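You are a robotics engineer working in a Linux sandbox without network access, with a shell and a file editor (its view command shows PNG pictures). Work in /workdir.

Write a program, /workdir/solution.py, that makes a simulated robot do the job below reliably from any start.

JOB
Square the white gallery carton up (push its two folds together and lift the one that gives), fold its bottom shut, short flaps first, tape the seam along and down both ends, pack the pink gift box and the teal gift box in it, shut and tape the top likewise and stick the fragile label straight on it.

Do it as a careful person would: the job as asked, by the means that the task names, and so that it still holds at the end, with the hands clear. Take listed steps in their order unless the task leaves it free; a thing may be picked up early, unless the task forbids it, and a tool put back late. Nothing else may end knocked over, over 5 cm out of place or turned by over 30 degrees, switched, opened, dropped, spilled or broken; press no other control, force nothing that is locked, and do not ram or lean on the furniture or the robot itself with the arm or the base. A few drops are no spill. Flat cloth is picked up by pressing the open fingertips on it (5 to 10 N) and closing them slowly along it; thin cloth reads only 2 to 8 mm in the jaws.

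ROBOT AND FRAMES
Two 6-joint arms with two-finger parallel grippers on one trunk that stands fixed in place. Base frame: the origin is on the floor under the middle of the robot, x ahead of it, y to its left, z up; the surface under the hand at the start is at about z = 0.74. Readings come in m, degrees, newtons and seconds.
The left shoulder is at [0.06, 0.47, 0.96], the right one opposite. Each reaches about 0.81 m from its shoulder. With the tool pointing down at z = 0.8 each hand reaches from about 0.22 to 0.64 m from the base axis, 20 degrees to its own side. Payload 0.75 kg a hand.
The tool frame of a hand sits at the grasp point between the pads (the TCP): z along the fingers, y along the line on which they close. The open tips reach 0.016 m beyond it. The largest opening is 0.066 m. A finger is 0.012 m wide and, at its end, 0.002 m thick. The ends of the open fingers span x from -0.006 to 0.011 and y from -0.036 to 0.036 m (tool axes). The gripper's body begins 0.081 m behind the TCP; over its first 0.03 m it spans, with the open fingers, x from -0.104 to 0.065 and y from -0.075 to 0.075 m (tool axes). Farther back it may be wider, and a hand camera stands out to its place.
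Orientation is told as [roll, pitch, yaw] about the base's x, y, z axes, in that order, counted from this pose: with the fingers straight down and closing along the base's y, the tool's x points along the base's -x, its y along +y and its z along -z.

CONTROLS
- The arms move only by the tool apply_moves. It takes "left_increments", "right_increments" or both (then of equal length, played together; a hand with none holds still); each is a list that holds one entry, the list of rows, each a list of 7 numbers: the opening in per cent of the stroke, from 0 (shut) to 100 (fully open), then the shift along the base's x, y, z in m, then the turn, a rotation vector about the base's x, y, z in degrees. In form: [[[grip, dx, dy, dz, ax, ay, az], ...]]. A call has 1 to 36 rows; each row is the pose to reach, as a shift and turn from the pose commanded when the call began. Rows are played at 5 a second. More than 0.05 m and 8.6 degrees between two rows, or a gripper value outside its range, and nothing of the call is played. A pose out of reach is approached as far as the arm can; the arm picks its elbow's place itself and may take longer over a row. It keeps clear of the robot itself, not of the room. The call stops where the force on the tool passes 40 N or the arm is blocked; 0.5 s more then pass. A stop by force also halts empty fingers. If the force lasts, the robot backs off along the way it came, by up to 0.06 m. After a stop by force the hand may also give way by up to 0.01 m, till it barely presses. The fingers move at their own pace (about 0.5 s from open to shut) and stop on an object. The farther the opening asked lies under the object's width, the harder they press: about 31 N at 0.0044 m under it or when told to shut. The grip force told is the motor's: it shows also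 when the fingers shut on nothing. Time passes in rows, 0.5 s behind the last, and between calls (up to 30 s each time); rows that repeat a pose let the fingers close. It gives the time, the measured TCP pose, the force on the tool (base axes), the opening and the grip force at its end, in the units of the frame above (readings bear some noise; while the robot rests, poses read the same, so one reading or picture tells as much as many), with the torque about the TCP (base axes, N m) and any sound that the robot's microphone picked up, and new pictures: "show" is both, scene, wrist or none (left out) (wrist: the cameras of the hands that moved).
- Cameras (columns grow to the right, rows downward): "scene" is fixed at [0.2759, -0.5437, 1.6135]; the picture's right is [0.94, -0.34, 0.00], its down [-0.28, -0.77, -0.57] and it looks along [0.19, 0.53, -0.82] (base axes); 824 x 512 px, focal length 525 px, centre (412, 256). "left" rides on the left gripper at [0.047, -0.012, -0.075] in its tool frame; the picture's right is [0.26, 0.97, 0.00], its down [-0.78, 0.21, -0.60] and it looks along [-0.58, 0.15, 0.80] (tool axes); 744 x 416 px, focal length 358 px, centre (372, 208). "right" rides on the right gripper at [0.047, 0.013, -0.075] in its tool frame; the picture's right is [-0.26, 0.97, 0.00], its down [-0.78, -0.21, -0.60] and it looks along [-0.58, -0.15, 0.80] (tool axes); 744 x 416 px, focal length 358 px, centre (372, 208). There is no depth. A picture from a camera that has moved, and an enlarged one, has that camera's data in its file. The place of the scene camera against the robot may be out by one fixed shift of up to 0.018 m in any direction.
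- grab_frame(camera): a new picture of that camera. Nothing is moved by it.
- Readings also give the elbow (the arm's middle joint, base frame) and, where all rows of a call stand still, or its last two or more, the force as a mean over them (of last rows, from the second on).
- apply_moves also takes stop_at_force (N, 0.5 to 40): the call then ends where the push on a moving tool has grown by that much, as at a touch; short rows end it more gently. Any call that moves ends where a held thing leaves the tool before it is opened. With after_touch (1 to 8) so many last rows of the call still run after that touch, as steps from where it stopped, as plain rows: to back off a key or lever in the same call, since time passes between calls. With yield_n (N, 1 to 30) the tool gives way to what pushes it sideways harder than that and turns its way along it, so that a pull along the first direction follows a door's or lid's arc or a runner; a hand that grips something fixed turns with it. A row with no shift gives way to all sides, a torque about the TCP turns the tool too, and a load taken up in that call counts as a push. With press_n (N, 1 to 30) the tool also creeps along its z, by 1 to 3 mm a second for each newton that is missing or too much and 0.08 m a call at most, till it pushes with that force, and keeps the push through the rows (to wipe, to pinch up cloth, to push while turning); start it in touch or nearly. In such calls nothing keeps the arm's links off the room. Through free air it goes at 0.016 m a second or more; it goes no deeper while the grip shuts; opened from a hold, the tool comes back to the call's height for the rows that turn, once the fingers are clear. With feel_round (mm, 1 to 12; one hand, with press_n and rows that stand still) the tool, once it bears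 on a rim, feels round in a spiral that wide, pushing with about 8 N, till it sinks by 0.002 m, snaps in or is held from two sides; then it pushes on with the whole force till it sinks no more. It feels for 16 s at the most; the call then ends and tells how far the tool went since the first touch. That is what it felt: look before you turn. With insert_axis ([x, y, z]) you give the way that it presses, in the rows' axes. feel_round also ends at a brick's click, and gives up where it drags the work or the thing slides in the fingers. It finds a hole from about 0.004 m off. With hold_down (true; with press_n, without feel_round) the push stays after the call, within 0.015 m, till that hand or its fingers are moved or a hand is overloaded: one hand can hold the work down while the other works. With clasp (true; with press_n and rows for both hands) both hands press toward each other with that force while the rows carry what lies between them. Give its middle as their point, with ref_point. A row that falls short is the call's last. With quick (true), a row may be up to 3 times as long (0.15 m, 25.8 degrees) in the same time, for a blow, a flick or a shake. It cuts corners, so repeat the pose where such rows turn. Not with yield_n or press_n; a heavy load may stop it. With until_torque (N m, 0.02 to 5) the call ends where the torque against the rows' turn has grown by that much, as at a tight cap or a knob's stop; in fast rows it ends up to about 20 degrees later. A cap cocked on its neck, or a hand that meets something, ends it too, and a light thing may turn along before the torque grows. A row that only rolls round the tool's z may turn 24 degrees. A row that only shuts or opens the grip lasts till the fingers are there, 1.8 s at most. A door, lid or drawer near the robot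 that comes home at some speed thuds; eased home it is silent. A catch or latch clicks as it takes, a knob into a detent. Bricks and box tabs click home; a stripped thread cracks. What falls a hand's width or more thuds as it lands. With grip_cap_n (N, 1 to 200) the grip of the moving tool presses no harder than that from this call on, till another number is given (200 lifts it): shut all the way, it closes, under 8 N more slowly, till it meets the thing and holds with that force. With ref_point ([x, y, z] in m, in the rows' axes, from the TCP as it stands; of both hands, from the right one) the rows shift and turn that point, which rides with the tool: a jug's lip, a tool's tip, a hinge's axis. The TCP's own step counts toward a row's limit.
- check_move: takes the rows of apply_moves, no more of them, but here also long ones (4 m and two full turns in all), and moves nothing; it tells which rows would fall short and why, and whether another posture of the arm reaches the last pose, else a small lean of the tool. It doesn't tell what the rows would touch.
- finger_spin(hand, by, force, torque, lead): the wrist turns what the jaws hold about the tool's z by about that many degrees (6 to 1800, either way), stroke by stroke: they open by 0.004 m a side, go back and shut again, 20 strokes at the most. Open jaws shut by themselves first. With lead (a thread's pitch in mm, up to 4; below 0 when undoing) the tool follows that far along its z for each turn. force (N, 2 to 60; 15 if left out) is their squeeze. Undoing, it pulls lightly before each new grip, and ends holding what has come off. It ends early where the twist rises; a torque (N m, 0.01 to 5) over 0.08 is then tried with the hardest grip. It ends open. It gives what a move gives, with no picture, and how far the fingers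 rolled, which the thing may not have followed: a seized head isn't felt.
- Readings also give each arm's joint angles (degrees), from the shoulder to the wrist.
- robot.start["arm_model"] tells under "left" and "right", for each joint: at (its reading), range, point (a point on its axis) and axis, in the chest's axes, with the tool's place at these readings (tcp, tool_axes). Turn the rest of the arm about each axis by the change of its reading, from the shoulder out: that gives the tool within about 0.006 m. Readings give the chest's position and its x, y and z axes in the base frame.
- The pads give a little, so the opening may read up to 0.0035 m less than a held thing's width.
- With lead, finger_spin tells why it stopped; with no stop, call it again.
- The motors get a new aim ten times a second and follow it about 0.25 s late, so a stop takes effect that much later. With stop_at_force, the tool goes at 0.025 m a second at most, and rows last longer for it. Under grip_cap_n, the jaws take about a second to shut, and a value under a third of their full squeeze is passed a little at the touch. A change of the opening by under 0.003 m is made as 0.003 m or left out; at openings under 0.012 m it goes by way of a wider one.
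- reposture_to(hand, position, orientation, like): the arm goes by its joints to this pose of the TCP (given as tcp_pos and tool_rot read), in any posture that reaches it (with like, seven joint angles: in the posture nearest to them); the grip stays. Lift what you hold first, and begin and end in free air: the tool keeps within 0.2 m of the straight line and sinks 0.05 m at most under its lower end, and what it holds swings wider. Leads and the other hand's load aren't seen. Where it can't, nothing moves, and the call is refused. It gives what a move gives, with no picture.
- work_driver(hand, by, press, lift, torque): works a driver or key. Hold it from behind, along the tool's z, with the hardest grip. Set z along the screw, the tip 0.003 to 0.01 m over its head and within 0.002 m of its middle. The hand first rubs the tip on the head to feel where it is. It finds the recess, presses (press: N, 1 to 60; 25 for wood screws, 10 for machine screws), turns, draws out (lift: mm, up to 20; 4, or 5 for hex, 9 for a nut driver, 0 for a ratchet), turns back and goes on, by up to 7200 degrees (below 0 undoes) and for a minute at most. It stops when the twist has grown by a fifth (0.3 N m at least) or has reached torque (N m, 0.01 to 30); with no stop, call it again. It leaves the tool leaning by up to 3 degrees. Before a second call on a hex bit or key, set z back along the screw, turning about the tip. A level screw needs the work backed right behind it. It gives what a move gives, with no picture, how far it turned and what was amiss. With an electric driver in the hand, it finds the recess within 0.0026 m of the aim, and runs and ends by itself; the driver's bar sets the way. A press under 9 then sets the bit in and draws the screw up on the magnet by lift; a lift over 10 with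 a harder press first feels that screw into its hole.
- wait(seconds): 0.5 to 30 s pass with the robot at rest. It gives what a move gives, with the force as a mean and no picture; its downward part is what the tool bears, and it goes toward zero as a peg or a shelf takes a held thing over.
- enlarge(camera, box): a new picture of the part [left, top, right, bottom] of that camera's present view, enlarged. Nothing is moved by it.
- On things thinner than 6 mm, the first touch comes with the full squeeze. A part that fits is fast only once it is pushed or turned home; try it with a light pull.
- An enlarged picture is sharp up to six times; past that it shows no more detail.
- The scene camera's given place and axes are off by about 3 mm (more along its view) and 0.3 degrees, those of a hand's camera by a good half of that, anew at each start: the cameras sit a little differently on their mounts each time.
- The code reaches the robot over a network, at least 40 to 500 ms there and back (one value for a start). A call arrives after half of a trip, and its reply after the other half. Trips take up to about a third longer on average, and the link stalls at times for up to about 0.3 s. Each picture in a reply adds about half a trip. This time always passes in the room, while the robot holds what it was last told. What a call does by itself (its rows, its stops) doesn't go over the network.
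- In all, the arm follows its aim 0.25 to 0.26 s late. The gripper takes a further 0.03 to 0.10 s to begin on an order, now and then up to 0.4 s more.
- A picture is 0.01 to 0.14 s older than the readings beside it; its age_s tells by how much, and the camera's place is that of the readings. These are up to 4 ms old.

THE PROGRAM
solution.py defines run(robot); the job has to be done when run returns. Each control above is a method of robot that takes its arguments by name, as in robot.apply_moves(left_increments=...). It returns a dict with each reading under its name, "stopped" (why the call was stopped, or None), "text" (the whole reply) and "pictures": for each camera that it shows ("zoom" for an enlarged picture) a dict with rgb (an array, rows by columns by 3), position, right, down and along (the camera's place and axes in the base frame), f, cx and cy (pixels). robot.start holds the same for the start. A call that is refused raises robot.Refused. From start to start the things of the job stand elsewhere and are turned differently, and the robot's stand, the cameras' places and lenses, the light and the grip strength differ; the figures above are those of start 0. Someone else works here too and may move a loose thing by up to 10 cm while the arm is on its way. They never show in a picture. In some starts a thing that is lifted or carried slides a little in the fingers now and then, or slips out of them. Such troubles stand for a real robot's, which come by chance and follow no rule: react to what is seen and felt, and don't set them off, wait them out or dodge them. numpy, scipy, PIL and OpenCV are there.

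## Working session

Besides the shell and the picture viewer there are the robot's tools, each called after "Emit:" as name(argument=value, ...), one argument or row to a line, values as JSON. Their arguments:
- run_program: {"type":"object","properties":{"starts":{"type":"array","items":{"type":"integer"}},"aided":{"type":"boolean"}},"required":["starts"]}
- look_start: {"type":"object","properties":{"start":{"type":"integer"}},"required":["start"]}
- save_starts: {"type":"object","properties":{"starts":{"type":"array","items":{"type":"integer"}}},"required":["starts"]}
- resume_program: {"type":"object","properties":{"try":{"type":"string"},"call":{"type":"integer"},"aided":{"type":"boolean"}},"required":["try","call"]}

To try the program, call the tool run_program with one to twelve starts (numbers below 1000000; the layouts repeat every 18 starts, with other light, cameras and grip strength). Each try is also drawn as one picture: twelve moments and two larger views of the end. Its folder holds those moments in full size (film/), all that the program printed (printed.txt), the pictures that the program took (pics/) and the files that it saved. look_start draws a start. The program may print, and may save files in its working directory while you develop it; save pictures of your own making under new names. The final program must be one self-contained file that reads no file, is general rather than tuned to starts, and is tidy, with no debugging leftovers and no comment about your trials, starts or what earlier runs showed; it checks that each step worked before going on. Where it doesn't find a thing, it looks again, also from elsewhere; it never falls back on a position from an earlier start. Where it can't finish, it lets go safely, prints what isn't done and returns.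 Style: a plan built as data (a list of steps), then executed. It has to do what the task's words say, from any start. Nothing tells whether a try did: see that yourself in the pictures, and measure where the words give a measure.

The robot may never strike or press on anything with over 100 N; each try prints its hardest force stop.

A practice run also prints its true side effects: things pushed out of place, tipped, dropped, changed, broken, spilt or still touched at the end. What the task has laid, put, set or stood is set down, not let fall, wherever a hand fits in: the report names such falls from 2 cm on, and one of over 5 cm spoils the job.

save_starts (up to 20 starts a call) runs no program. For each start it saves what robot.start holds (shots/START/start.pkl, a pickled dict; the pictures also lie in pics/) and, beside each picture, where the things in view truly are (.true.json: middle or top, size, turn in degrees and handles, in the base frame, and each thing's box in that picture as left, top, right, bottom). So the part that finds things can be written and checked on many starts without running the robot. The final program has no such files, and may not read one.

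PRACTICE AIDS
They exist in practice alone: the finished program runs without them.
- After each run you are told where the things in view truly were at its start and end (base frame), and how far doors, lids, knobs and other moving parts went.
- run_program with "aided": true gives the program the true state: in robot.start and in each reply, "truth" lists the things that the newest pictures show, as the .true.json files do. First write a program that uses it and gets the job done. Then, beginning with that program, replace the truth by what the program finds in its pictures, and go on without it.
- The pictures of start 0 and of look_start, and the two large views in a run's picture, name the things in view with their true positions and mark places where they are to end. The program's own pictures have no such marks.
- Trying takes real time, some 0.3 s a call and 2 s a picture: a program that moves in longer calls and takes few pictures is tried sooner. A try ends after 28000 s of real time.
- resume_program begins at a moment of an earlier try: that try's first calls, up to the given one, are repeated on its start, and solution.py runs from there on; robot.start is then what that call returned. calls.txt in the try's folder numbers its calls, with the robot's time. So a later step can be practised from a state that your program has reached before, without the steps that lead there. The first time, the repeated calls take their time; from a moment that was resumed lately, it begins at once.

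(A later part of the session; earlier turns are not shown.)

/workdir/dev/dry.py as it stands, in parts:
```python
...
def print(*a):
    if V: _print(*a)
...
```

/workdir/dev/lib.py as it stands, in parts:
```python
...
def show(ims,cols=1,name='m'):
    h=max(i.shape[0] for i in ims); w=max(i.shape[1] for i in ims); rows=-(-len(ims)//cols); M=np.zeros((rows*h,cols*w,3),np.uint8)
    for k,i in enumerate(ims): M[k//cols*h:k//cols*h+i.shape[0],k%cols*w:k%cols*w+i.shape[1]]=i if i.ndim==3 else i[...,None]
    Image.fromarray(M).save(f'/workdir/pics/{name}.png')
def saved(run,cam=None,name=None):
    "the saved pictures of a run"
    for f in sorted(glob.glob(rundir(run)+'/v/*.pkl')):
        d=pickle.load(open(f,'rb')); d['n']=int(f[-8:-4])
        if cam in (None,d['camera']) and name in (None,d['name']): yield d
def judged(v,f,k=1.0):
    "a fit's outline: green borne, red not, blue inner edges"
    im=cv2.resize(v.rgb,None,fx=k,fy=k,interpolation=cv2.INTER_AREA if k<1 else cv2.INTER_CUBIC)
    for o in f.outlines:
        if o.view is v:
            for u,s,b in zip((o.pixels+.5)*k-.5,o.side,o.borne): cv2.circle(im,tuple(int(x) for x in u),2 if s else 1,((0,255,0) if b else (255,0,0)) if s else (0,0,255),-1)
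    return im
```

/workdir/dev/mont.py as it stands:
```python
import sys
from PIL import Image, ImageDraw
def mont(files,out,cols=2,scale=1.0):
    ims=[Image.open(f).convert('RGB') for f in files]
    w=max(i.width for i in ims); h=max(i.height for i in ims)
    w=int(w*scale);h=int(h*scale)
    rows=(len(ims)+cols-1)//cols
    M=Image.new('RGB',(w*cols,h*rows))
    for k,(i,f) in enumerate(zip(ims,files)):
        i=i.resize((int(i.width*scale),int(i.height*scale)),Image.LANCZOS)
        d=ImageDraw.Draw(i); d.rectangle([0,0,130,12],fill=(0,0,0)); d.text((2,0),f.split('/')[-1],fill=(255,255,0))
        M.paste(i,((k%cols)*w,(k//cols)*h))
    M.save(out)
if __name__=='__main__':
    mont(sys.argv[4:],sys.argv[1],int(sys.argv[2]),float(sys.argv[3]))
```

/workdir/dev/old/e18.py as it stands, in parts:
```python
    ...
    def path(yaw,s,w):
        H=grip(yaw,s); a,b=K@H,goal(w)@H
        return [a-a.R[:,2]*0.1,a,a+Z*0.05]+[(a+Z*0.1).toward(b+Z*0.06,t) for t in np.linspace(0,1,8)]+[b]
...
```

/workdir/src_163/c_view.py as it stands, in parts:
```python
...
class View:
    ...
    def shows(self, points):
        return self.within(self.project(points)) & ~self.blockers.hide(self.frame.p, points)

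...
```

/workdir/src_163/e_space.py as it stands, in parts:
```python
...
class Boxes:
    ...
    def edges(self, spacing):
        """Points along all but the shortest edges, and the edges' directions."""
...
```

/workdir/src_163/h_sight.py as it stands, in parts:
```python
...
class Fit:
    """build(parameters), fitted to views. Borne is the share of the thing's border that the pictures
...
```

```bash
cd /workdir; dev/log 164 200 200
```

```text
#### 164_start150
== 0 find the carton and calibrate on it @1 t0.0
  TEXT 24 ['left : row 6 (row 6: joint 3 at its end (1 is at the shoulder); short by 0.009 m and 1.0 degrees)
  TEXT 25 ['left : row 2 (row 2: joint 3 at its end (1 is at the shoulder); short by 0.007 m and 3.0 degrees)
== 0 find the carton and calibrate on it @62 t164.3
== 1 find the other things @62 t164.3
gauge [2 2 0]
  see 68 gun 1v b0.70 s0.12 T[ 503 -453  769] yaw10.0 tilt0 d[-193 -355    0] dyaw-35.2
  search 68 gun T[ 503 -453  769] yaw10.0 tilt0 d[-193 -355    0] dyaw-35.2
  search 69 pink g T[379 220 757] yaw-93.0 tilt0 d[2 1 0] dyaw0.2
  see 74 teal g 1v b0.83 s0.18 T[473 229 757] yaw-105.0 tilt0 d[3 2 0] dyaw0.3
  search 74 teal g T[473 229 757] yaw-105.0 tilt0 d[3 2 0] dyaw0.3
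  search 76 feeder T[585 260 815] yaw-93.0 tilt0 d[-2  1  0] dyaw-0.5
== 1 find the other things @77 t204.0
== 2 square the carton up @77 t204.0
  see 79 carton 1v b0.94 s0.06 no truth [472 -88 746] psi90 up0.00 sk-88 [0,0,0,0] [0,0,0,0]
   81 l sliding_the_carton ['left', -45, 25]
   83 r sliding_the_carton ['right', 20, 25]
  see 87 carton 3v b0.96 s0.06 T[470 -90 747] psi90 up0.00 sk-88 [0,0,0,0] [0,0,0,0] | d[2 2 0] r[0 0 0] sk0 [0,0,0,0] [0,0,0,0]
== 2 square the carton up @95 t238.8
  see 97 carton 1v b0.93 s0.06 T[452 -90 746] psi82 up-0.00 sk-88 [0,0,0,0] [0,0,0,0] | d[ 2  2 -1] r[0 0 0] sk-0 [0,0,0,0] [0,0,0,0]
   98 r lifting_the_fold []
   99 l pinning_the_ledge [90, -0.02]
  see 103 carton 3v b0.94 s0.04 T[452 -90 746] psi82 up0.00 sk-88 [0,0,0,0] [0,0,0,0] | d[2 2 0] r[0 0 0] sk0 [0,0,0,0] [0,0,0,0]
== 2 square the carton up @133 t298.9
  see 135 carton 1v b0.98 s0.06 T[457 -80 772] psi83 up0.00 sk-66 [0,0,1,-1] [0,0,0,0] | d[3 2 0] r[0 0 0] sk0 [0,0,-1,1] [0,0,0,0]
   136 l holding_the_flap [0, 48, 0, -0.02]
   137 r pushing_the_wall []
  see 141 carton 3v b0.96 s0.04 T[457 -80 772] psi83 up0.00 sk-66 [0,0,1,-1] [0,0,0,0] | d[2 3 0] r[0 0 0] sk0 [0,1,-1,1] [0,0,0,1]
== 2 square the carton up @158 t346.3
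  see 160 carton 1v b0.88 s0.05 T[472   2 814] psi86 up0.00 sk1 [0,0,1,-1] [0,0,0,0] | d[2 3 0] r[0 0 0] sk1 [0,1,-1,1] [0,0,0,1]
== 3 stand the carton with its bottom up @159 t348.1
  see 161 carton 1v b0.87 s0.05 T[472   2 814] psi86 up0.00 sk1 [0,0,1,-1] [0,0,0,0] | d[2 3 0] r[0 0 0] sk1 [0,1,-1,1] [0,0,0,1]
   163 r carrying_the_carton [270, -1, 15, 180]
  see 166 carton 2v b0.83 s0.05 T[473   2 814] psi86 up0.00 sk1 [0,0,1,-1] [0,0,0,0] | d[2 3 0] r[0 0 0] sk1 [0,1,-1,1] [1,0,0,1]
== 3 stand the carton with its bottom up @177 t398.3
  see 179 carton 1v b0.88 s0.14 T[ 410 -159  861] psi133 up1.00 sk0 [1,-1,0,0] [0,0,0,0] | d[3 3 0] r[0 0 0] sk1 [0,0,0,0] [0,0,1,0]
== 4 fold the short flaps of the bottom @178 t400.4
  see 180 carton 1v b0.92 s0.14 T[ 410 -159  861] psi133 up1.00 sk0 [1,-1,0,0] [0,0,0,0] | d[3 0 0] r[0 0 0] sk1 [0,1,1,-1] [0,0,1,0]
   181 r bending_a_flap [180, -1, 0]
  see 184 carton 2v b0.89 s0.08 T[ 410 -159  861] psi133 up1.00 sk0 [1,-1,0,0] [0,0,0,0] | d[3 3 0] r[0 0 0] sk1 [1,1,1,-1] [0,0,1,0]
== 4 fold the short flaps of the bottom @194 t424.0
  see 195 carton 1v b0.93 s0.14 T[ 410 -158  861] psi134 up1.00 sk-1 [1,-1,21,0] [0,0,0,1] | d[3 0 0] r[0 0 0] sk1 [0,2,1,-1] [0,0,1,0]
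   196 r folding_a_short_flap ['right', -90]
   197 l folding_a_short_flap ['left', -90]
  see 201 carton 3v b0.91 s0.05 T[ 410 -158  861] psi134 up1.00 sk-1 [1,-1,21,0] [0,0,0,1] | d[3 2 0] r[0 0 0] sk0 [-1,1,1,-1] [0,0,0,0]
== 4 fold the short flaps of the bottom @215 t479.8
  see 217 carton 1v b0.89 s0.14 T[ 411 -158  861] psi136 up1.00 sk-1 [92,-2,96,-2] [0,1,0,1] | d[3 2 0] r[0 0 0] sk1 [0,1,2,-1] [0,0,0,0]
  see 221 carton 2v b0.89 s0.05 T[ 411 -158  861] psi136 up1.00 sk-1 [92,-2,96,-2] [0,1,0,1] | d[3 1 0] r[0 0 0] sk0 [0,0,2,0] [0,0,0,0]
  fold 221 T[ 411 -158  861] psi136 up1.00 sk-1 [92,-2,96,-2] [0,1,0,1] | d[3 0 1] r[0 0 0] sk1 [0,0,2,-2] [0,0,0,0]
== 5 fold the long flaps of the bottom @219 t489.1
  see 223 carton 1v b0.88 s0.15 T[ 411 -158  861] psi136 up1.00 sk-1 [92,-2,96,-2] [0,1,0,1] | d[3 3 0] r[0 0 0] sk1 [0,0,2,-1] [0,0,0,0]
  fold 223 T[ 411 -158  861] psi136 up1.00 sk-1 [92,-2,96,-2] [0,1,0,1] | d[3 3 0] r[0 0 0] sk1 [0,0,2,-1] [0,0,0,0]
   225 r folding_a_long_flap ['right', (90, 20)]
   227 l folding_a_long_flap ['left', (90, 55)]
   unsure 231 3v b0.62 s0.10
  see 231 carton 3v b0.62 s0.10 T[ 411 -158  861] psi136 up1.00 sk-1 [92,-2,96,-2] [0,1,0,1] | d[3 3 0] r[0 0 0] sk1 [0,0,2,-1] [0,0,0,0]
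  see 233 carton 1v b0.88 s0.14 T[ 411 -158  861] psi136 up1.00 sk-1 [92,-2,96,-2] [0,1,0,1] | d[3 2 0] r[0 0 0] sk1 [0,0,1,-1] [0,0,0,0]
   234 r folding_a_long_flap ['right', (90, 20)]
   235 l folding_a_long_flap ['left', (90, 55)]
   unsure 239 3v b0.63 s0.10
  see 239 carton 3v b0.63 s0.10 T[ 411 -158  861] psi136 up1.00 sk-1 [92,-2,96,-2] [0,1,0,1] | d[3 2 0] r[0 0 0] sk1 [0,0,1,-1] [0,0,0,0]
== 5 fold the long flaps of the bottom @250 t573.0
  see 252 carton 1v b0.78 s0.15 T[ 409 -157  861] psi139 up1.00 sk-1 [92,48,96,45] [0,2,0,0] | d[3 3 0] r[0 0 0] sk1 [0,0,1,-1] [0,-2,0,1]
  fold 252 T[ 409 -157  861] psi139 up1.00 sk-1 [92,48,96,45] [0,2,0,0] | d[3 4 0] r[0 0 0] sk1 [0,0,1,-1] [0,-2,0,1]
== 6 tape the bottom @251 t575.1
   253 r carrying_the_carton [270, 1, 15, 0]
  see 255 carton 2v b0.86 s0.07 T[ 409 -157  861] psi139 up1.00 sk-1 [92,48,96,45] [0,2,0,0] | d[3 2 0] r[0 0 0] sk1 [1,0,4,-1] [0,-2,0,1]
   268 r taking_the_gun [0, 35]
  see 271 gun 2v b0.76 s0.07 T[ 503 -453  769] yaw10.0 tilt0 d[-200 -265    0] dyaw-9.5
   272 r taking_the_gun [0, 35]
   unsure 275 2v b0.61 s0.08
  see 275 gun 2v b0.61 s0.08 T[ 503 -453  769] yaw10.0 tilt0 d[-200 -265    0] dyaw-9.5
  see 277 gun 1v b0.78 s0.08 T[ 503 -453  769] yaw10.0 tilt0 d[-320 -250    0] dyaw-37.1
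   278 r righting_the_gun [0, 0, 40, 0, 0]
   unsure 281 2v b0.63 s0.11
  see 281 gun 2v b0.63 s0.11 T[ 503 -453  769] yaw10.0 tilt0 d[-320 -250    0] dyaw-37.1
  see 283 gun 1v b0.90 s0.09 T[ 503 -453  769] yaw10.0 tilt0 d[-201 -265    0] dyaw-9.8
   284 r righting_the_gun [0, 0, 0, 0, 0]
   unsure 287 2v b0.64 s0.06
  see 287 gun 2v b0.64 s0.06 T[ 503 -453  769] yaw10.0 tilt0 d[-201 -265    0] dyaw-9.8
tape the bottom: the gun is not properly in the right hand
   at 293 ['take_gun:2101', 'right_gun:2138', 'take:1567']
== 6 tape the bottom @295 t659.4
   296 r taking_the_gun [0, 35]
  see 299 gun 2v b0.72 s0.07 T[ 503 -453  769] yaw10.0 tilt0 d[-318 -249    0] dyaw-36.4
   300 r righting_the_gun [0, 0, 40, 0, 0]
   unsure 303 2v b0.60 s0.14
  see 303 gun 2v b0.60 s0.14 T[ 503 -453  769] yaw10.0 tilt0 d[-318 -249    0] dyaw-36.4
  see 305 gun 1v b0.90 s0.09 T[ 503 -453  769] yaw10.0 tilt0 d[-201 -264    0] dyaw-9.8
   306 r righting_the_gun [0, 0, 0, 0, 0]
   unsure 309 2v b0.68 s0.06
  see 309 gun 2v b0.68 s0.06 T[ 503 -453  769] yaw10.0 tilt0 d[-201 -264    0] dyaw-9.8
tape the bottom: the gun is not properly in the right hand
   at 318 ['take_gun:2101', 'right_gun:2138', 'take:1567']
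== 6 tape the bottom @320 t709.5
   321 r taking_the_gun [0, 35]
   unsure 324 2v b0.69 s0.07
  see 324 gun 2v b0.69 s0.07 T[ 503 -453  769] yaw10.0 tilt0 d[-201 -264    0] dyaw-9.8
  see 326 gun 1v b0.72 s0.08 T[ 503 -453  769] yaw10.0 tilt0 d[-317 -250    0] dyaw-37.2
   327 r righting_the_gun [0, 0, 40, 0, 0]
   unsure 330 2v b0.67 s0.13
  see 330 gun 2v b0.67 s0.13 T[ 503 -453  769] yaw10.0 tilt0 d[-317 -250    0] dyaw-37.2
  see 332 gun 1v b0.71 s0.08 T[ 503 -453  769] yaw10.0 tilt0 d[-313 -251    0] dyaw-38.5
   333 r righting_the_gun [25, 180, 40, 0, 360]
   unsure 335 2v b0.65 s0.08
  see 335 gun 2v b0.65 s0.08 T[ 503 -453  769] yaw10.0 tilt0 d[-313 -251    0] dyaw-38.5
tape the bottom: the gun is not properly in the right hand
   at 338 ['take_gun:2101', 'right_gun:2138', 'take:1567']
== 6 tape the bottom @340 t755.0
   341 r righting_the_gun [25, 180, 40, 0, 360]
   unsure 344 2v b0.65 s0.08
  see 344 gun 2v b0.65 s0.08 T[ 503 -453  769] yaw10.0 tilt0 d[-313 -251    0] dyaw-38.5
  see 346 gun 1v b0.88 s0.09 T[ 503 -453  769] yaw10.0 tilt0 d[-201 -266    0] dyaw-9.9
   347 r righting_the_gun [0, 0, 0, 0, 0]
  see 350 gun 2v b0.72 s0.06 T[ 503 -453  769] yaw10.0 tilt0 d[-201 -266    0] dyaw-9.6
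tape the bottom: the gun is not properly in the right hand
   at 354 ['take_gun:2101', 'right_gun:2138', 'take:1567']
halted
end call 354 real 956 cpu 116
```

```bash
cd /workdir; ls runs/164_start150/v | tr '\n' ' '; cat dev/lib.py; cat dev/ov.py | head -50; cat dev/see; cat dev/evalg.py; cat src/e_space.py | grep -n "TABLE" ; grep -n "def room" -A22 src/*.py
```

```text
0003.pkl 0004.pkl 0007.pkl 0012.pkl 0017.pkl 0021.pkl 0028.pkl 0032.pkl 0037.pkl 0042.pkl 0046.pkl 0051.pkl 0055.pkl 0058.pkl 0061.pkl 0064.pkl 0067.pkl 0069.pkl 0070.pkl 0073.pkl 0076.pkl 0079.pkl 0085.pkl 0086.pkl 0087.pkl 0097.pkl 0101.pkl 0102.pkl 0103.pkl 0135.pkl 0139.pkl 0140.pkl 0141.pkl 0160.pkl 0161.pkl 0165.pkl 0166.pkl 0179.pkl 0180.pkl 0183.pkl 0184.pkl 0195.pkl 0199.pkl 0200.pkl 0201.pkl 0217.pkl 0220.pkl 0221.pkl 0223.pkl 0229.pkl 0230.pkl 0231.pkl 0233.pkl 0237.pkl 0238.pkl 0239.pkl 0252.pkl 0254.pkl 0255.pkl 0270.pkl 0271.pkl 0274.pkl 0275.pkl 0277.pkl 0280.pkl 0281.pkl 0283.pkl 0286.pkl 0287.pkl 0298.pkl 0299.pkl 0302.pkl 0303.pkl 0305.pkl 0308.pkl 0309.pkl 0323.pkl 0324.pkl 0326.pkl 0329.pkl 0330.pkl 0332.pkl 0334.pkl 0335.pkl 0343.pkl 0344.pkl 0346.pkl 0349.pkl 0350.pkl "loads the sources for offline use"
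import glob,pickle,builtins,json,sys,os,time
for _f in sorted(glob.glob('/workdir/src/[a-y]_*.py')): exec(compile(open(_f).read(),_f,'exec'))
_print=print
if os.path.exists('/workdir/dev/dev3.py'): exec(open('/workdir/dev/dev3.py').read()); print=_print
np.set_printoptions(suppress=True,linewidth=200)
def rundir(run): return glob.glob(f'/workdir/runs/{run}'+('' if '_' in str(run) else '*'))[0]
def state(run,n): return pickle.load(open(rundir(run)+f'/st/{n}.pkl','rb'))
from PIL import Image
def loadpic(path):
    p=json.load(open(path[:-4]+'.json')); p['rgb']=np.array(Image.open(path).convert('RGB')); return p
def shot_truth(s):
    T={}
    for x in sorted(glob.glob(f'/workdir/shots/{s}/pics/*.true.json')):
        d=json.load(open(x))
        for t in (d if isinstance(d,list) else d.get('things',d)): T[t['name'].replace('white gallery ','')]=t
    return T
def plan_view(v,F,xr,yr,res=0.0005,grid=0.02):
    xs=np.arange(xr[0],xr[1],res); ys=np.arange(yr[1],yr[0],-res); P=F(np.stack([*np.meshgrid(xs,ys),np.zeros((len(ys),len(xs)))],-1))
    im=cv2.remap(v.rgb,v.project(P).astype(np.float32),None,cv2.INTER_LINEAR)
    if grid:
        for x in np.arange(np.ceil(xr[0]/grid),xr[1]/grid)*grid:
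            u=int(round((x-xr[0])/res)); im[::3,min(u,len(xs)-1)]=(0,255,255); cv2.putText(im,f'{x*1000:.0f}',(u+1,10),0,0.35,(0,0,255))
        for y in np.arange(np.ceil(yr[0]/grid),yr[1]/grid)*grid:
            u=int(round((yr[1]-y)/res)); im[min(u,len(ys)-1),::3]=(0,255,255); cv2.putText(im,f'{y*1000:.0f}',(1,u-2),0,0.35,(0,0,255))
    return im
def overlay(v,thing,k=1.0,box=None):
    o=Outline(v,thing); im=cv2.resize(v.rgb,None,fx=k,fy=k,interpolation=cv2.INTER_AREA if k<1 else cv2.INTER_CUBIC)
    for u,s in zip((o.pixels+0.5)*k-0.5,o.side): cv2.circle(im,tuple(int(round(x*8)) for x in u),8,(255,0,0) if s else (0,0,255),-1,cv2.LINE_AA,3)
    if box and len(o.pixels): a=np.maximum(o.pixels.min(0)*k-15,0).astype(int); b=(o.pixels.max(0)*k+15).astype(int); im=im[a[1]:b[1],a[0]:b[0]]
    return im
def show(ims,cols=1,name='m'):
    h=max(i.shape[0] for i in ims); w=max(i.shape[1] for i in ims); rows=-(-len(ims)//cols); M=np.zeros((rows*h,cols*w,3),np.uint8)
    for k,i in enumerate(ims): M[k//cols*h:k//cols*h+i.shape[0],k%cols*w:k%cols*w+i.shape[1]]=i if i.ndim==3 else i[...,None]
    Image.fromarray(M).save(f'/workdir/pics/{name}.png')
def saved(run,cam=None,name=None):
    "the saved pictures of a run"
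    for f in sorted(glob.glob(rundir(run)+'/v/*.pkl')):
        d=pickle.load(open(f,'rb')); d['n']=int(f[-8:-4])
        if cam in (None,d['camera']) and name in (None,d['name']): yield d
def judged(v,f,k=1.0):
    "a fit's outline: green borne, red not, blue inner edges"
    im=cv2.resize(v.rgb,None,fx=k,fy=k,interpolation=cv2.INTER_AREA if k<1 else cv2.INTER_CUBIC)
    for o in f.outlines:
        if o.view is v:
            for u,s,b in zip((o.pixels+.5)*k-.5,o.side,o.borne): cv2.circle(im,tuple(int(x) for x in u),2 if s else 1,((0,255,0) if b else (255,0,0)) if s else (0,0,255),-1)
    return im
import sys; sys.path.insert(0,'/workdir/dev')
exec(open('/workdir/dev/kin.py').read()); exec(open('/workdir/dev/rig.py').read())
import cv2
from PIL import Image
def things(s):
    seen={}
    for c in ('scene','left','right'):
        for t in json.load(open(f'/workdir/shots/{s}/pics/000_{c}.true.json'))['things']: seen[t['name']]=t
    return seen
if __name__=='__main__':
  ims=[]
  for s in (0,3,4,7,9,13):
    d=pickle.load(open(f'/workdir/shots/{s}/start.pkl','rb')); T=things(s)
    c=np.array(T['white gallery carton']['centre'])
    pts=[c+[dx,dy,0.009] for dx in (-.121,-.05,.05,.121) for dy in (0.1,-0.04,-0.24)]
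    p=d['pictures']['right']; im=p['rgb'].copy()
    for u in proj(p,pts): cv2.circle(im,tuple(int(round(x)) for x in u),3,(255,0,0),-1)
    ims.append(im)
  Image.fromarray(np.vstack([np.hstack(ims[i:i+2]) for i in (0,2,4)])).save('/workdir/pics/m.png')
#!/bin/bash
# see [n last pics] [cols] [scale]
cd /workdir; d=$(dev/last); cat $d/log.txt; python3 dev/mont.py pics/m.png ${2:-2} ${3:-0.7} $(ls $d/pics/*.png | tail -${1:-4})
"evalg.py runs...: see_gun on saved pictures, from the plain prior"
exec(open('/workdir/dev/lib.py').read())
ims=[]; E=[]
exec(os.environ.get('SET',''))
for run in [a for a in sys.argv[1:] if a[0].isdigit()]:
    D=[d for d in saved(run,None,'gun') if 'gun' not in d['things'] and 'red tape gun' in d['truth']]
    for a,b in zip(D[::2],D[1::2]):
        if b['n']<150: continue
        g=Dev.__new__(Dev); g.held={}; g.loads={}; gun=Gun(Frame(Z*0)); g.hold('right','gun',gun,GUN_SUNK); g.truth=b['truth']; g.n=b['n']
        pose=a['pose']['right']; g.pose=g.aim=lambda h:pose; g.picture=lambda c,*x:{'scene':a,'left':b}[c]['view']
        fits=[]; F=Fit
        class Fit2(F):
            def __init__(s,*x,**k): super().__init__(*x,**k); fits.append(s)
        Fit=Fit2
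        try: Taping.see_gun(g)
        except Trouble as t: _print('   ',t)
        Fit=F; G=pose@g.held['right'].grip.inverse(); T=true_gun(g); C=a['things']['carton']
        try: gauge=(C.frame.p-true_carton(a['truth']).frame.p)*vec(1,1,0)
        except Exception: gauge=0*Z
        f=max(fits,key=lambda f:f.borne)
        if f.borne>0.6: E.append(mm((G(GUN_ROLLER)-T(GUN_ROLLER)-gauge)@T.R))
        if not os.environ.get('Q'): _print(run,b['n'],f'b{f.borne:.2f}','roller error',mm((G(GUN_ROLLER)-T(GUN_ROLLER)-gauge)@T.R),'turn',rotvec(G.R.T@T.R).round(1),'gauge',mm(gauge)[:2])
        if str(b['n']) in os.environ.get('SHOW','').split(): ims+=[judged(d['view'],f,0.8) for d in (a,b)]
if ims: show(ims,2)
E=np.array(E); _print('mean',E.mean(0).round(1),'rms',np.sqrt((E**2).mean(0)).round(1),'max',np.abs(E).max(0))
91:TABLE_TOP = 0.74
92:TABLE = Boxes.spanning((0.17, 1.3, -1, 1, 0.6, TABLE_TOP))
src/f_mover.py:83:    def room(self, name, frames, thing=None):
src/f_mover.py-84-        """The least gap between the thing at these frames and the other things."""
src/f_mover.py-85-        others = [one.boxes() for other_name, one in self.things.items() if other_name not in (name, 'clutter')]
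src/f_mover.py-86-        p, R = np.array([f.p for f in frames]), np.array([f.R for f in frames])
src/f_mover.py-87-        return (thing or self.things[name]).own_shape().carried(p, R).gaps(Boxes.join([TRUNK] + others)).min()
```

```bash
cd /workdir; cat > /tmp/a.py <<'E'
exec(open('/workdir/dev/lib.py').read())
D={d['n']:d for d in saved(164)}
G=D[69]['things']['gun']
print(G.frame.p)
ims=[]
for n in (3,64,67,277,283,275):
    d=D[n]; v=d['view']
    g=G if n<100 else D[n+3 if n+3 in D else n]['things']['gun']
    f=Fit(g.varied,g.spread,[v]); print(n,d['camera'],v.rgb.shape,f.borne,f.slack,f.thing.frame.p, v.shows(f.thing.edges()[0]).mean())
    ims.append(judged(v,f))
show(ims,2)
E
python3 /tmp/a.py
```

```text
[ 0.31014521 -0.80824818  0.769     ]
3 scene (512, 824, 3) 0.4189189189189189 [0.07224357 0.13220532 0.13198096] [ 0.32394293 -0.81162282  0.769     ] 0.6
64 scene (512, 824, 3) 0.3950617283950617 [0.05524398 0.10816149 0.0729671 ] [ 0.30993996 -0.80626117  0.769     ] 0.7727272727272727
67 right (416, 744, 3) 0.7043478260869566 [0.07580658 0.06571275 0.12126827] [ 0.30974632 -0.80817298  0.769     ] 0.8977272727272727
277 scene (512, 824, 3) 0.6814159292035398 [0.0486357  0.07433735 0.06682706] [ 0.19373239 -0.70522507  0.769     ] 1.0
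283 scene (512, 824, 3) 0.8518518518518519 [0.04273385 0.09286468 0.0624571 ] [ 0.30188581 -0.71860553  0.769     ] 0.8909090909090909
275 right (416, 744, 3) 0.6363636363636364 [0.15447202 0.11976294 0.22254785] [ 0.2967078  -0.72178438  0.769     ] 0.2681818181818182
```

View /workdir/pics/m.png

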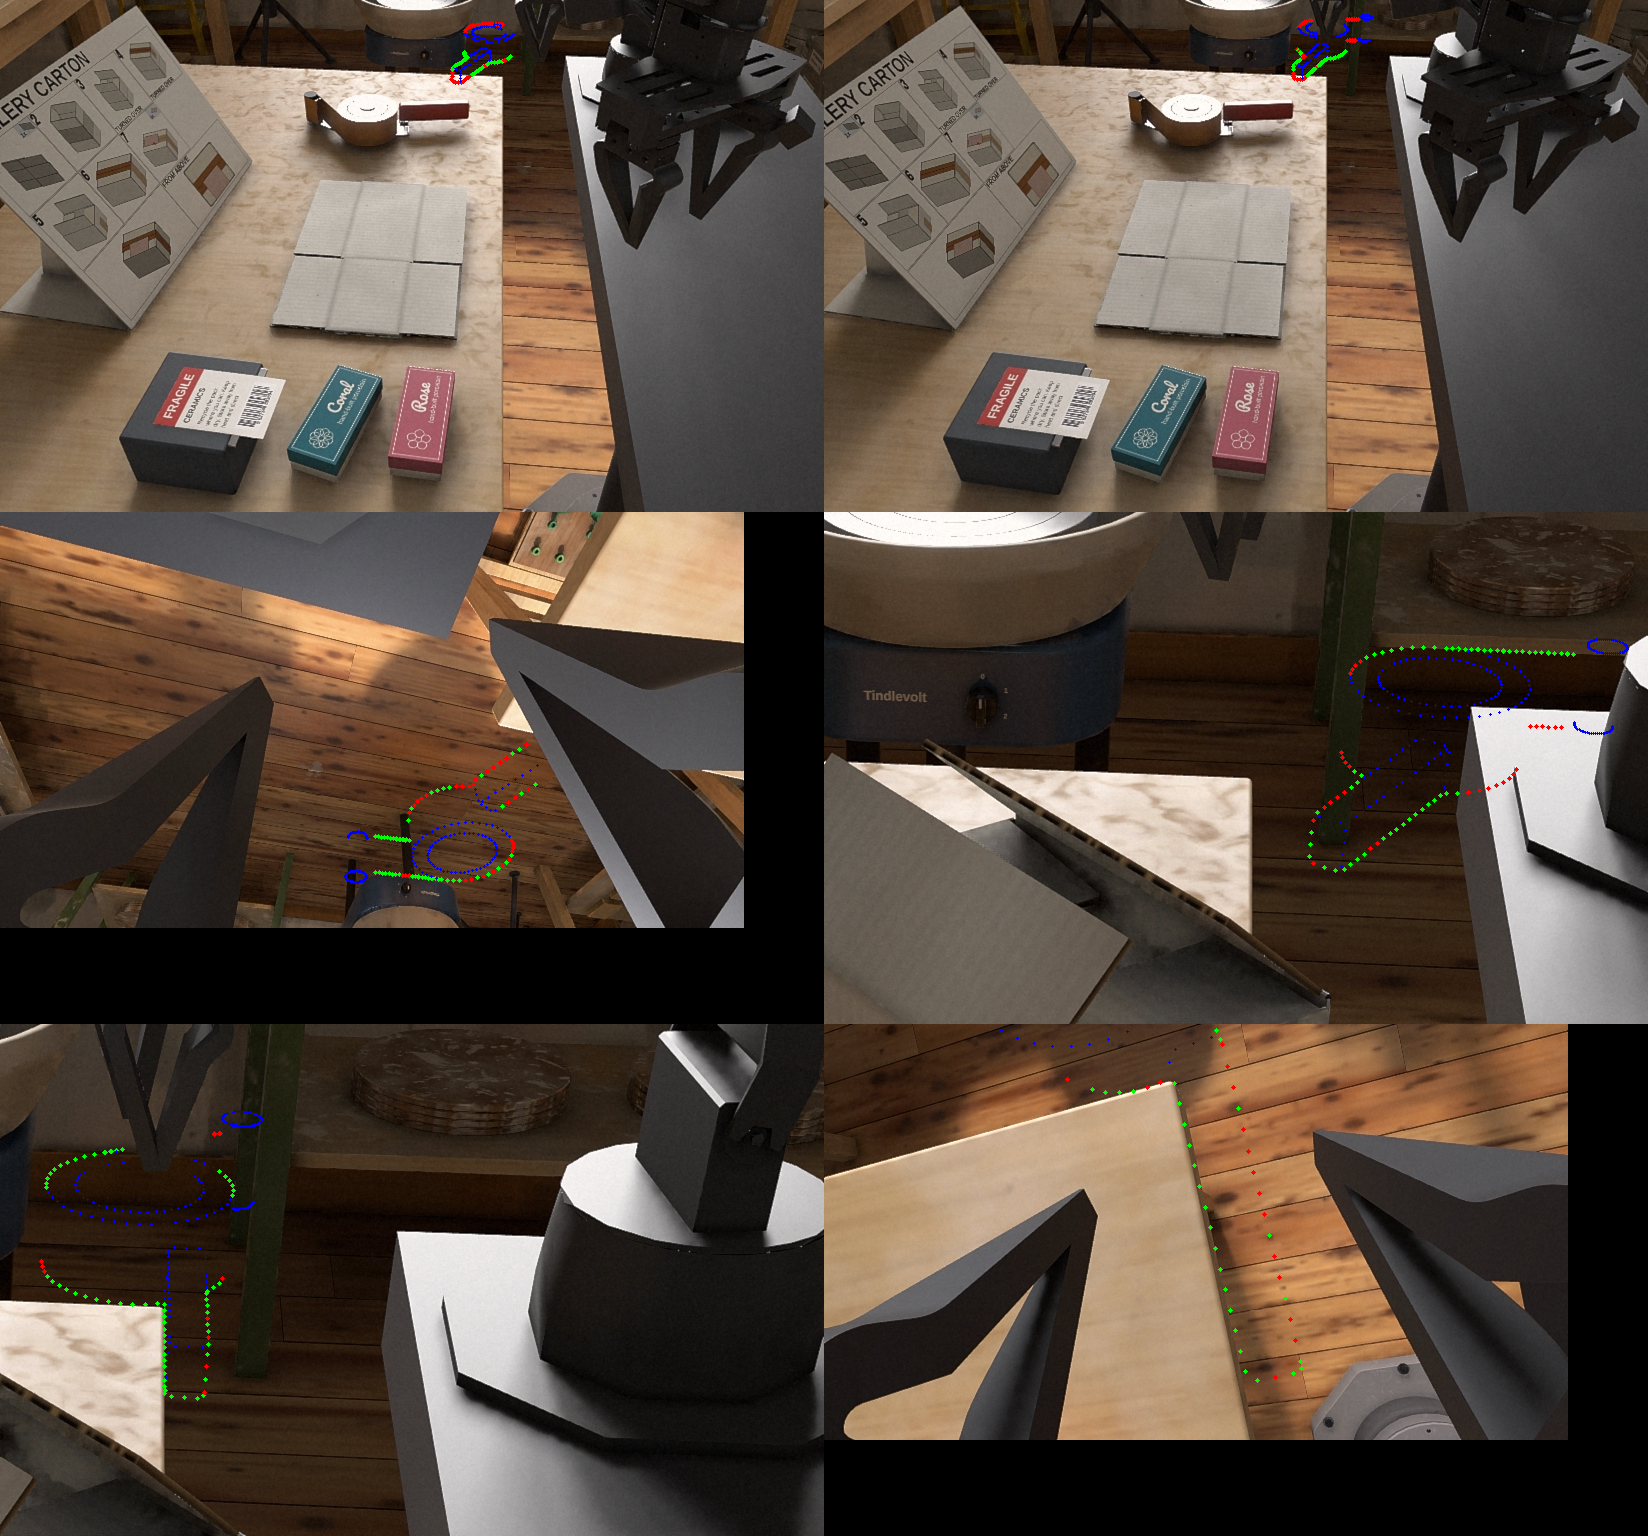

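```bash
cd /workdir; ls shots | sort -n | tr '\n' ' '; nproc; free -g | head -2; df -h /workdir | tail -1; ls -d runs/*/v | wc -l; cat src/d_rig.py | sed -n 1,80p
```

```text
0 1 2 3 4 5 6 7 8 9 10 11 12 13 14 15 16 17 36 41 49 54 59 67 2
               total        used        free      shared  buff/cache   available
Mem:               3           0           3           0           0           3
/dev/vda        252G   14G   69G  17% /
133
# ------------------------------------------------------------------ motion

class Drive:
    """How far each joint's order has to lead it against sag and friction; learnt on the way."""

    def __init__(self):
        self.up, self.down = JOINT_FRICTION.copy(), -JOINT_FRICTION
        self.way = np.zeros(6)         # the way each joint last went, from -1 to 1
        self.learnt_at = np.full(6, 999.0)

    def order(self, q, way):
        return q - joint_sag(q) + (1 + way) / 2 * self.up + (1 - way) / 2 * self.down

    def learn(self, q, miss):
        miss = 0.6 * np.clip(miss, -1.5, 1.5) * (np.abs(self.way) > 0.8)
        elsewhere = np.abs(q - self.learnt_at).max() > 8
        self.up += miss * ((self.way > 0) | elsewhere)
        self.down += miss * ((self.way < 0) | elsewhere)
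        middle, half = (self.up + self.down) / 2, (self.up - self.down) / 2
        half = np.clip(half, 0.4 * JOINT_FRICTION, 1.8 * JOINT_FRICTION)
        self.up, self.down, self.learnt_at = middle + half, middle - half, q


class Rig:
    """Moves the hands to true poses."""

    def __init__(self, robot):
        self.robot, self.reading = robot, dict(robot.start)
        self.arms = {h: Arm(h) for h in HANDS}
        self.drives = {h: Drive() for h in HANDS}
        self.goal = {h: self.q(h) for h in HANDS}         # joint readings aimed at
        self.command = {h: self.read_pose(h) for h in HANDS}    # what the robot was last told
        self.adrift = set(HANDS)                          # hands whose command is known only roughly
        self.opening = {h: STROKE for h in HANDS}
        self.loads = {h: None for h in HANDS}             # boxes that ride on a tool, in its axes
        self.scene_errors = np.zeros(6)

    def call(self, name, **arguments):
        try:
            reply = getattr(self.robot, name)(**arguments)
        except self.robot.Refused as refusal:
            raise Trouble(f'{name} was refused: {refusal}')
        self.reading.update(reply)
        return reply

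    def read_pose(self, h):
        R = Rotation.from_euler('xyz', self.reading[h + '_tool_rot'], degrees=True).as_matrix()
        return Frame(self.reading[h + '_tcp_pos'], R @ DOWN)

    def q(self, h):
        """The joint readings, refined by the tool pose, which is told more finely."""
        coarse = np.delete(np.array(self.reading[h + '_joint angles'], float), 2)
        pose = self.read_pose(h)
        fine = self.arms[h].solve_nominal(pose.p, pose.R)
        return next((q for q in (fine, flipped(fine)) if np.abs(q - coarse).max() < 0.5), coarse)

    def pose(self, h):
        return self.arms[h].pose(self.q(h))

    def aim(self, h):
        return self.arms[h].pose(self.goal[h])

    def force(self, h):
        return np.array(self.reading[h + '_ft_force'], float)

    def pressing(self, h, frame, force, point=TIP):
        """The pose to aim at so that the hand, stopped at frame, pushes with this force."""
        arm = self.arms[h]
        q = min(arm.solve([frame])[:, 0], key=lambda q: np.abs(wrap(q - self.goal[h])).sum())
        if not np.isfinite(q).all():
            raise Trouble(f'the {h} hand cannot reach {frame.p.round(3)}')
        return arm.pose(q + arm.give(q, point) @ force)

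    def width(self, h):
        return self.reading[h + '_gripper_width']

    def view(self, camera, picture=None):
        picture = picture or self.call('grab_frame', camera=camera)['pictures'][camera]
        view = View(picture) if camera == 'scene' else View(picture, self.arms[camera], self.q(camera))
        view.frame = view.camera(self.scene_errors if camera == 'scene' else self.arms[camera].errors)
```

Emit:
save_starts(
  starts=[1000,1001,1002,1003,1004,1005,1006,1007,1008,1009,1010,1011,1012,1013,1014,1015,1016,1017,1018,1019],
)

```text
shots/1000: start.pkl, pics/000_scene.true.json, pics/000_right.true.json, pics/000_left.true.json
shots/1001: start.pkl, pics/000_scene.true.json, pics/000_right.true.json, pics/000_left.true.json
shots/1002: start.pkl, pics/000_scene.true.json, pics/000_right.true.json, pics/000_left.true.json
shots/1003: start.pkl, pics/000_scene.true.json, pics/000_right.true.json, pics/000_left.true.json
shots/1004: start.pkl, pics/000_scene.true.json, pics/000_right.true.json, pics/000_left.true.json
shots/1005: start.pkl, pics/000_scene.true.json, pics/000_right.true.json, pics/000_left.true.json
shots/1006: start.pkl, pics/000_scene.true.json, pics/000_right.true.json, pics/000_left.true.json
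shots/1007: start.pkl, pics/000_scene.true.json, pics/000_right.true.json, pics/000_left.true.json
shots/1008: start.pkl, pics/000_scene.true.json, pics/000_right.true.json, pics/000_left.true.json
shots/1009: start.pkl, pics/000_scene.true.json, pics/000_right.true.json, pics/000_left.true.json
shots/1010: start.pkl, pics/000_scene.true.json, pics/000_right.true.json, pics/000_left.true.json
shots/1011: start.pkl, pics/000_scene.true.json, pics/000_right.true.json, pics/000_left.true.json
shots/1012: start.pkl, pics/000_scene.true.json, pics/000_right.true.json, pics/000_left.true.json
shots/1013: start.pkl, pics/000_scene.true.json, pics/000_right.true.json, pics/000_left.true.json
shots/1014: start.pkl, pics/000_scene.true.json, pics/000_right.true.json, pics/000_left.true.json
shots/1015: start.pkl, pics/000_scene.true.json, pics/000_right.true.json, pics/000_left.true.json
shots/1016: start.pkl, pics/000_scene.true.json, pics/000_right.true.json, pics/000_left.true.json
shots/1017: start.pkl, pics/000_scene.true.json, pics/000_right.true.json, pics/000_left.true.json
shots/1018: start.pkl, pics/000_scene.true.json, pics/000_right.true.json, pics/000_left.true.json
shots/1019: start.pkl, pics/000_scene.true.json, pics/000_right.true.json, pics/000_left.true.json
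```

Emit:
save_starts(
  starts=[1020,1021,1022,1023,1024,1025,1026,1027,1028,1029,1030,1031,1032,1033,1034,1035,1036,1037,1038,1039],
)

```text
shots/1020: start.pkl, pics/000_scene.true.json, pics/000_right.true.json, pics/000_left.true.json
shots/1021: start.pkl, pics/000_scene.true.json, pics/000_right.true.json, pics/000_left.true.json
shots/1022: start.pkl, pics/000_scene.true.json, pics/000_right.true.json, pics/000_left.true.json
shots/1023: start.pkl, pics/000_scene.true.json, pics/000_right.true.json, pics/000_left.true.json
shots/1024: start.pkl, pics/000_scene.true.json, pics/000_right.true.json, pics/000_left.true.json
shots/1025: start.pkl, pics/000_scene.true.json, pics/000_right.true.json, pics/000_left.true.json
shots/1026: start.pkl, pics/000_scene.true.json, pics/000_right.true.json, pics/000_left.true.json
shots/1027: start.pkl, pics/000_scene.true.json, pics/000_right.true.json, pics/000_left.true.json
shots/1028: start.pkl, pics/000_scene.true.json, pics/000_right.true.json, pics/000_left.true.json
shots/1029: start.pkl, pics/000_scene.true.json, pics/000_right.true.json, pics/000_left.true.json
shots/1030: start.pkl, pics/000_scene.true.json, pics/000_right.true.json, pics/000_left.true.json
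shots/1031: start.pkl, pics/000_scene.true.json, pics/000_right.true.json, pics/000_left.true.json
shots/1032: start.pkl, pics/000_scene.true.json, pics/000_right.true.json, pics/000_left.true.json
shots/1033: start.pkl, pics/000_scene.true.json, pics/000_right.true.json, pics/000_left.true.json
shots/1034: start.pkl, pics/000_scene.true.json, pics/000_right.true.json, pics/000_left.true.json
shots/1035: start.pkl, pics/000_scene.true.json, pics/000_right.true.json, pics/000_left.true.json
shots/1036: start.pkl, pics/000_scene.true.json, pics/000_right.true.json, pics/000_left.true.json
shots/1037: start.pkl, pics/000_scene.true.json, pics/000_right.true.json, pics/000_left.true.json
shots/1038: start.pkl, pics/000_scene.true.json, pics/000_right.true.json, pics/000_left.true.json
shots/1039: start.pkl, pics/000_scene.true.json, pics/000_right.true.json, pics/000_left.true.json
```

Emit:
save_starts(
  starts=[1040,1041,1042,1043,1044,1045,1046,1047,1048,1049,1050,1051,1052,1053,1054,1055,1056,1057,1058,1059],
)

```text
shots/1040: start.pkl, pics/000_scene.true.json, pics/000_right.true.json, pics/000_left.true.json
shots/1041: start.pkl, pics/000_scene.true.json, pics/000_right.true.json, pics/000_left.true.json
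shots/1042: start.pkl, pics/000_scene.true.json, pics/000_right.true.json, pics/000_left.true.json
shots/1043: start.pkl, pics/000_scene.true.json, pics/000_right.true.json, pics/000_left.true.json
shots/1044: start.pkl, pics/000_scene.true.json, pics/000_right.true.json, pics/000_left.true.json
shots/1045: start.pkl, pics/000_scene.true.json, pics/000_right.true.json, pics/000_left.true.json
shots/1046: start.pkl, pics/000_scene.true.json, pics/000_right.true.json, pics/000_left.true.json
shots/1047: start.pkl, pics/000_scene.true.json, pics/000_right.true.json, pics/000_left.true.json
shots/1048: start.pkl, pics/000_scene.true.json, pics/000_right.true.json, pics/000_left.true.json
shots/1049: start.pkl, pics/000_scene.true.json, pics/000_right.true.json, pics/000_left.true.json
shots/1050: start.pkl, pics/000_scene.true.json, pics/000_right.true.json, pics/000_left.true.json
shots/1051: start.pkl, pics/000_scene.true.json, pics/000_right.true.json, pics/000_left.true.json
shots/1052: start.pkl, pics/000_scene.true.json, pics/000_right.true.json, pics/000_left.true.json
shots/1053: start.pkl, pics/000_scene.true.json, pics/000_right.true.json, pics/000_left.true.json
shots/1054: start.pkl, pics/000_scene.true.json, pics/000_right.true.json, pics/000_left.true.json
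shots/1055: start.pkl, pics/000_scene.true.json, pics/000_right.true.json, pics/000_left.true.json
shots/1056: start.pkl, pics/000_scene.true.json, pics/000_right.true.json, pics/000_left.true.json
shots/1057: start.pkl, pics/000_scene.true.json, pics/000_right.true.json, pics/000_left.true.json
shots/1058: start.pkl, pics/000_scene.true.json, pics/000_right.true.json, pics/000_left.true.json
shots/1059: start.pkl, pics/000_scene.true.json, pics/000_right.true.json, pics/000_left.true.json
```

Emit:
save_starts(
  starts=[1060,1061,1062,1063,1064,1065,1066,1067,1068,1069,1070,1071,150,132,114,96,78,60,42,24],
)

```text
shots/1060: start.pkl, pics/000_scene.true.json, pics/000_right.true.json, pics/000_left.true.json
shots/1061: start.pkl, pics/000_scene.true.json, pics/000_right.true.json, pics/000_left.true.json
shots/1062: start.pkl, pics/000_scene.true.json, pics/000_right.true.json, pics/000_left.true.json
shots/1063: start.pkl, pics/000_scene.true.json, pics/000_right.true.json, pics/000_left.true.json
shots/1064: start.pkl, pics/000_scene.true.json, pics/000_right.true.json, pics/000_left.true.json
shots/1065: start.pkl, pics/000_scene.true.json, pics/000_right.true.json, pics/000_left.true.json
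shots/1066: start.pkl, pics/000_scene.true.json, pics/000_right.true.json, pics/000_left.true.json
shots/1067: start.pkl, pics/000_scene.true.json, pics/000_right.true.json, pics/000_left.true.json
shots/1068: start.pkl, pics/000_scene.true.json, pics/000_right.true.json, pics/000_left.true.json
shots/1069: start.pkl, pics/000_scene.true.json, pics/000_right.true.json, pics/000_left.true.json
shots/1070: start.pkl, pics/000_scene.true.json, pics/000_right.true.json, pics/000_left.true.json
shots/1071: start.pkl, pics/000_scene.true.json, pics/000_right.true.json, pics/000_left.true.json
shots/150: start.pkl, pics/000_scene.true.json, pics/000_right.true.json, pics/000_left.true.json
shots/132: start.pkl, pics/000_scene.true.json, pics/000_right.true.json, pics/000_left.true.json
shots/114: start.pkl, pics/000_scene.true.json, pics/000_right.true.json, pics/000_left.true.json
shots/96: start.pkl, pics/000_scene.true.json, pics/000_right.true.json, pics/000_left.true.json
shots/78: start.pkl, pics/000_scene.true.json, pics/000_right.true.json, pics/000_left.true.json
shots/60: start.pkl, pics/000_scene.true.json, pics/000_right.true.json, pics/000_left.true.json
shots/42: start.pkl, pics/000_scene.true.json, pics/000_right.true.json, pics/000_left.true.json
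shots/24: start.pkl, pics/000_scene.true.json, pics/000_right.true.json, pics/000_left.true.json
```

```bash
cd /workdir; python3 - <<'E'
import sys; sys.path.insert(0,'dev')
from mont import mont
import shutil,os
os.makedirs('/tmp/s',exist_ok=True)
F=[]
for s in range(1000,1036):
    shutil.copy(f'shots/{s}/pics/000_scene.png',f'/tmp/s/{s}.png'); F.append(f'/tmp/s/{s}.png')
mont(F,'pics/m.png',6,0.36)
E
```

```text
(no output)
```

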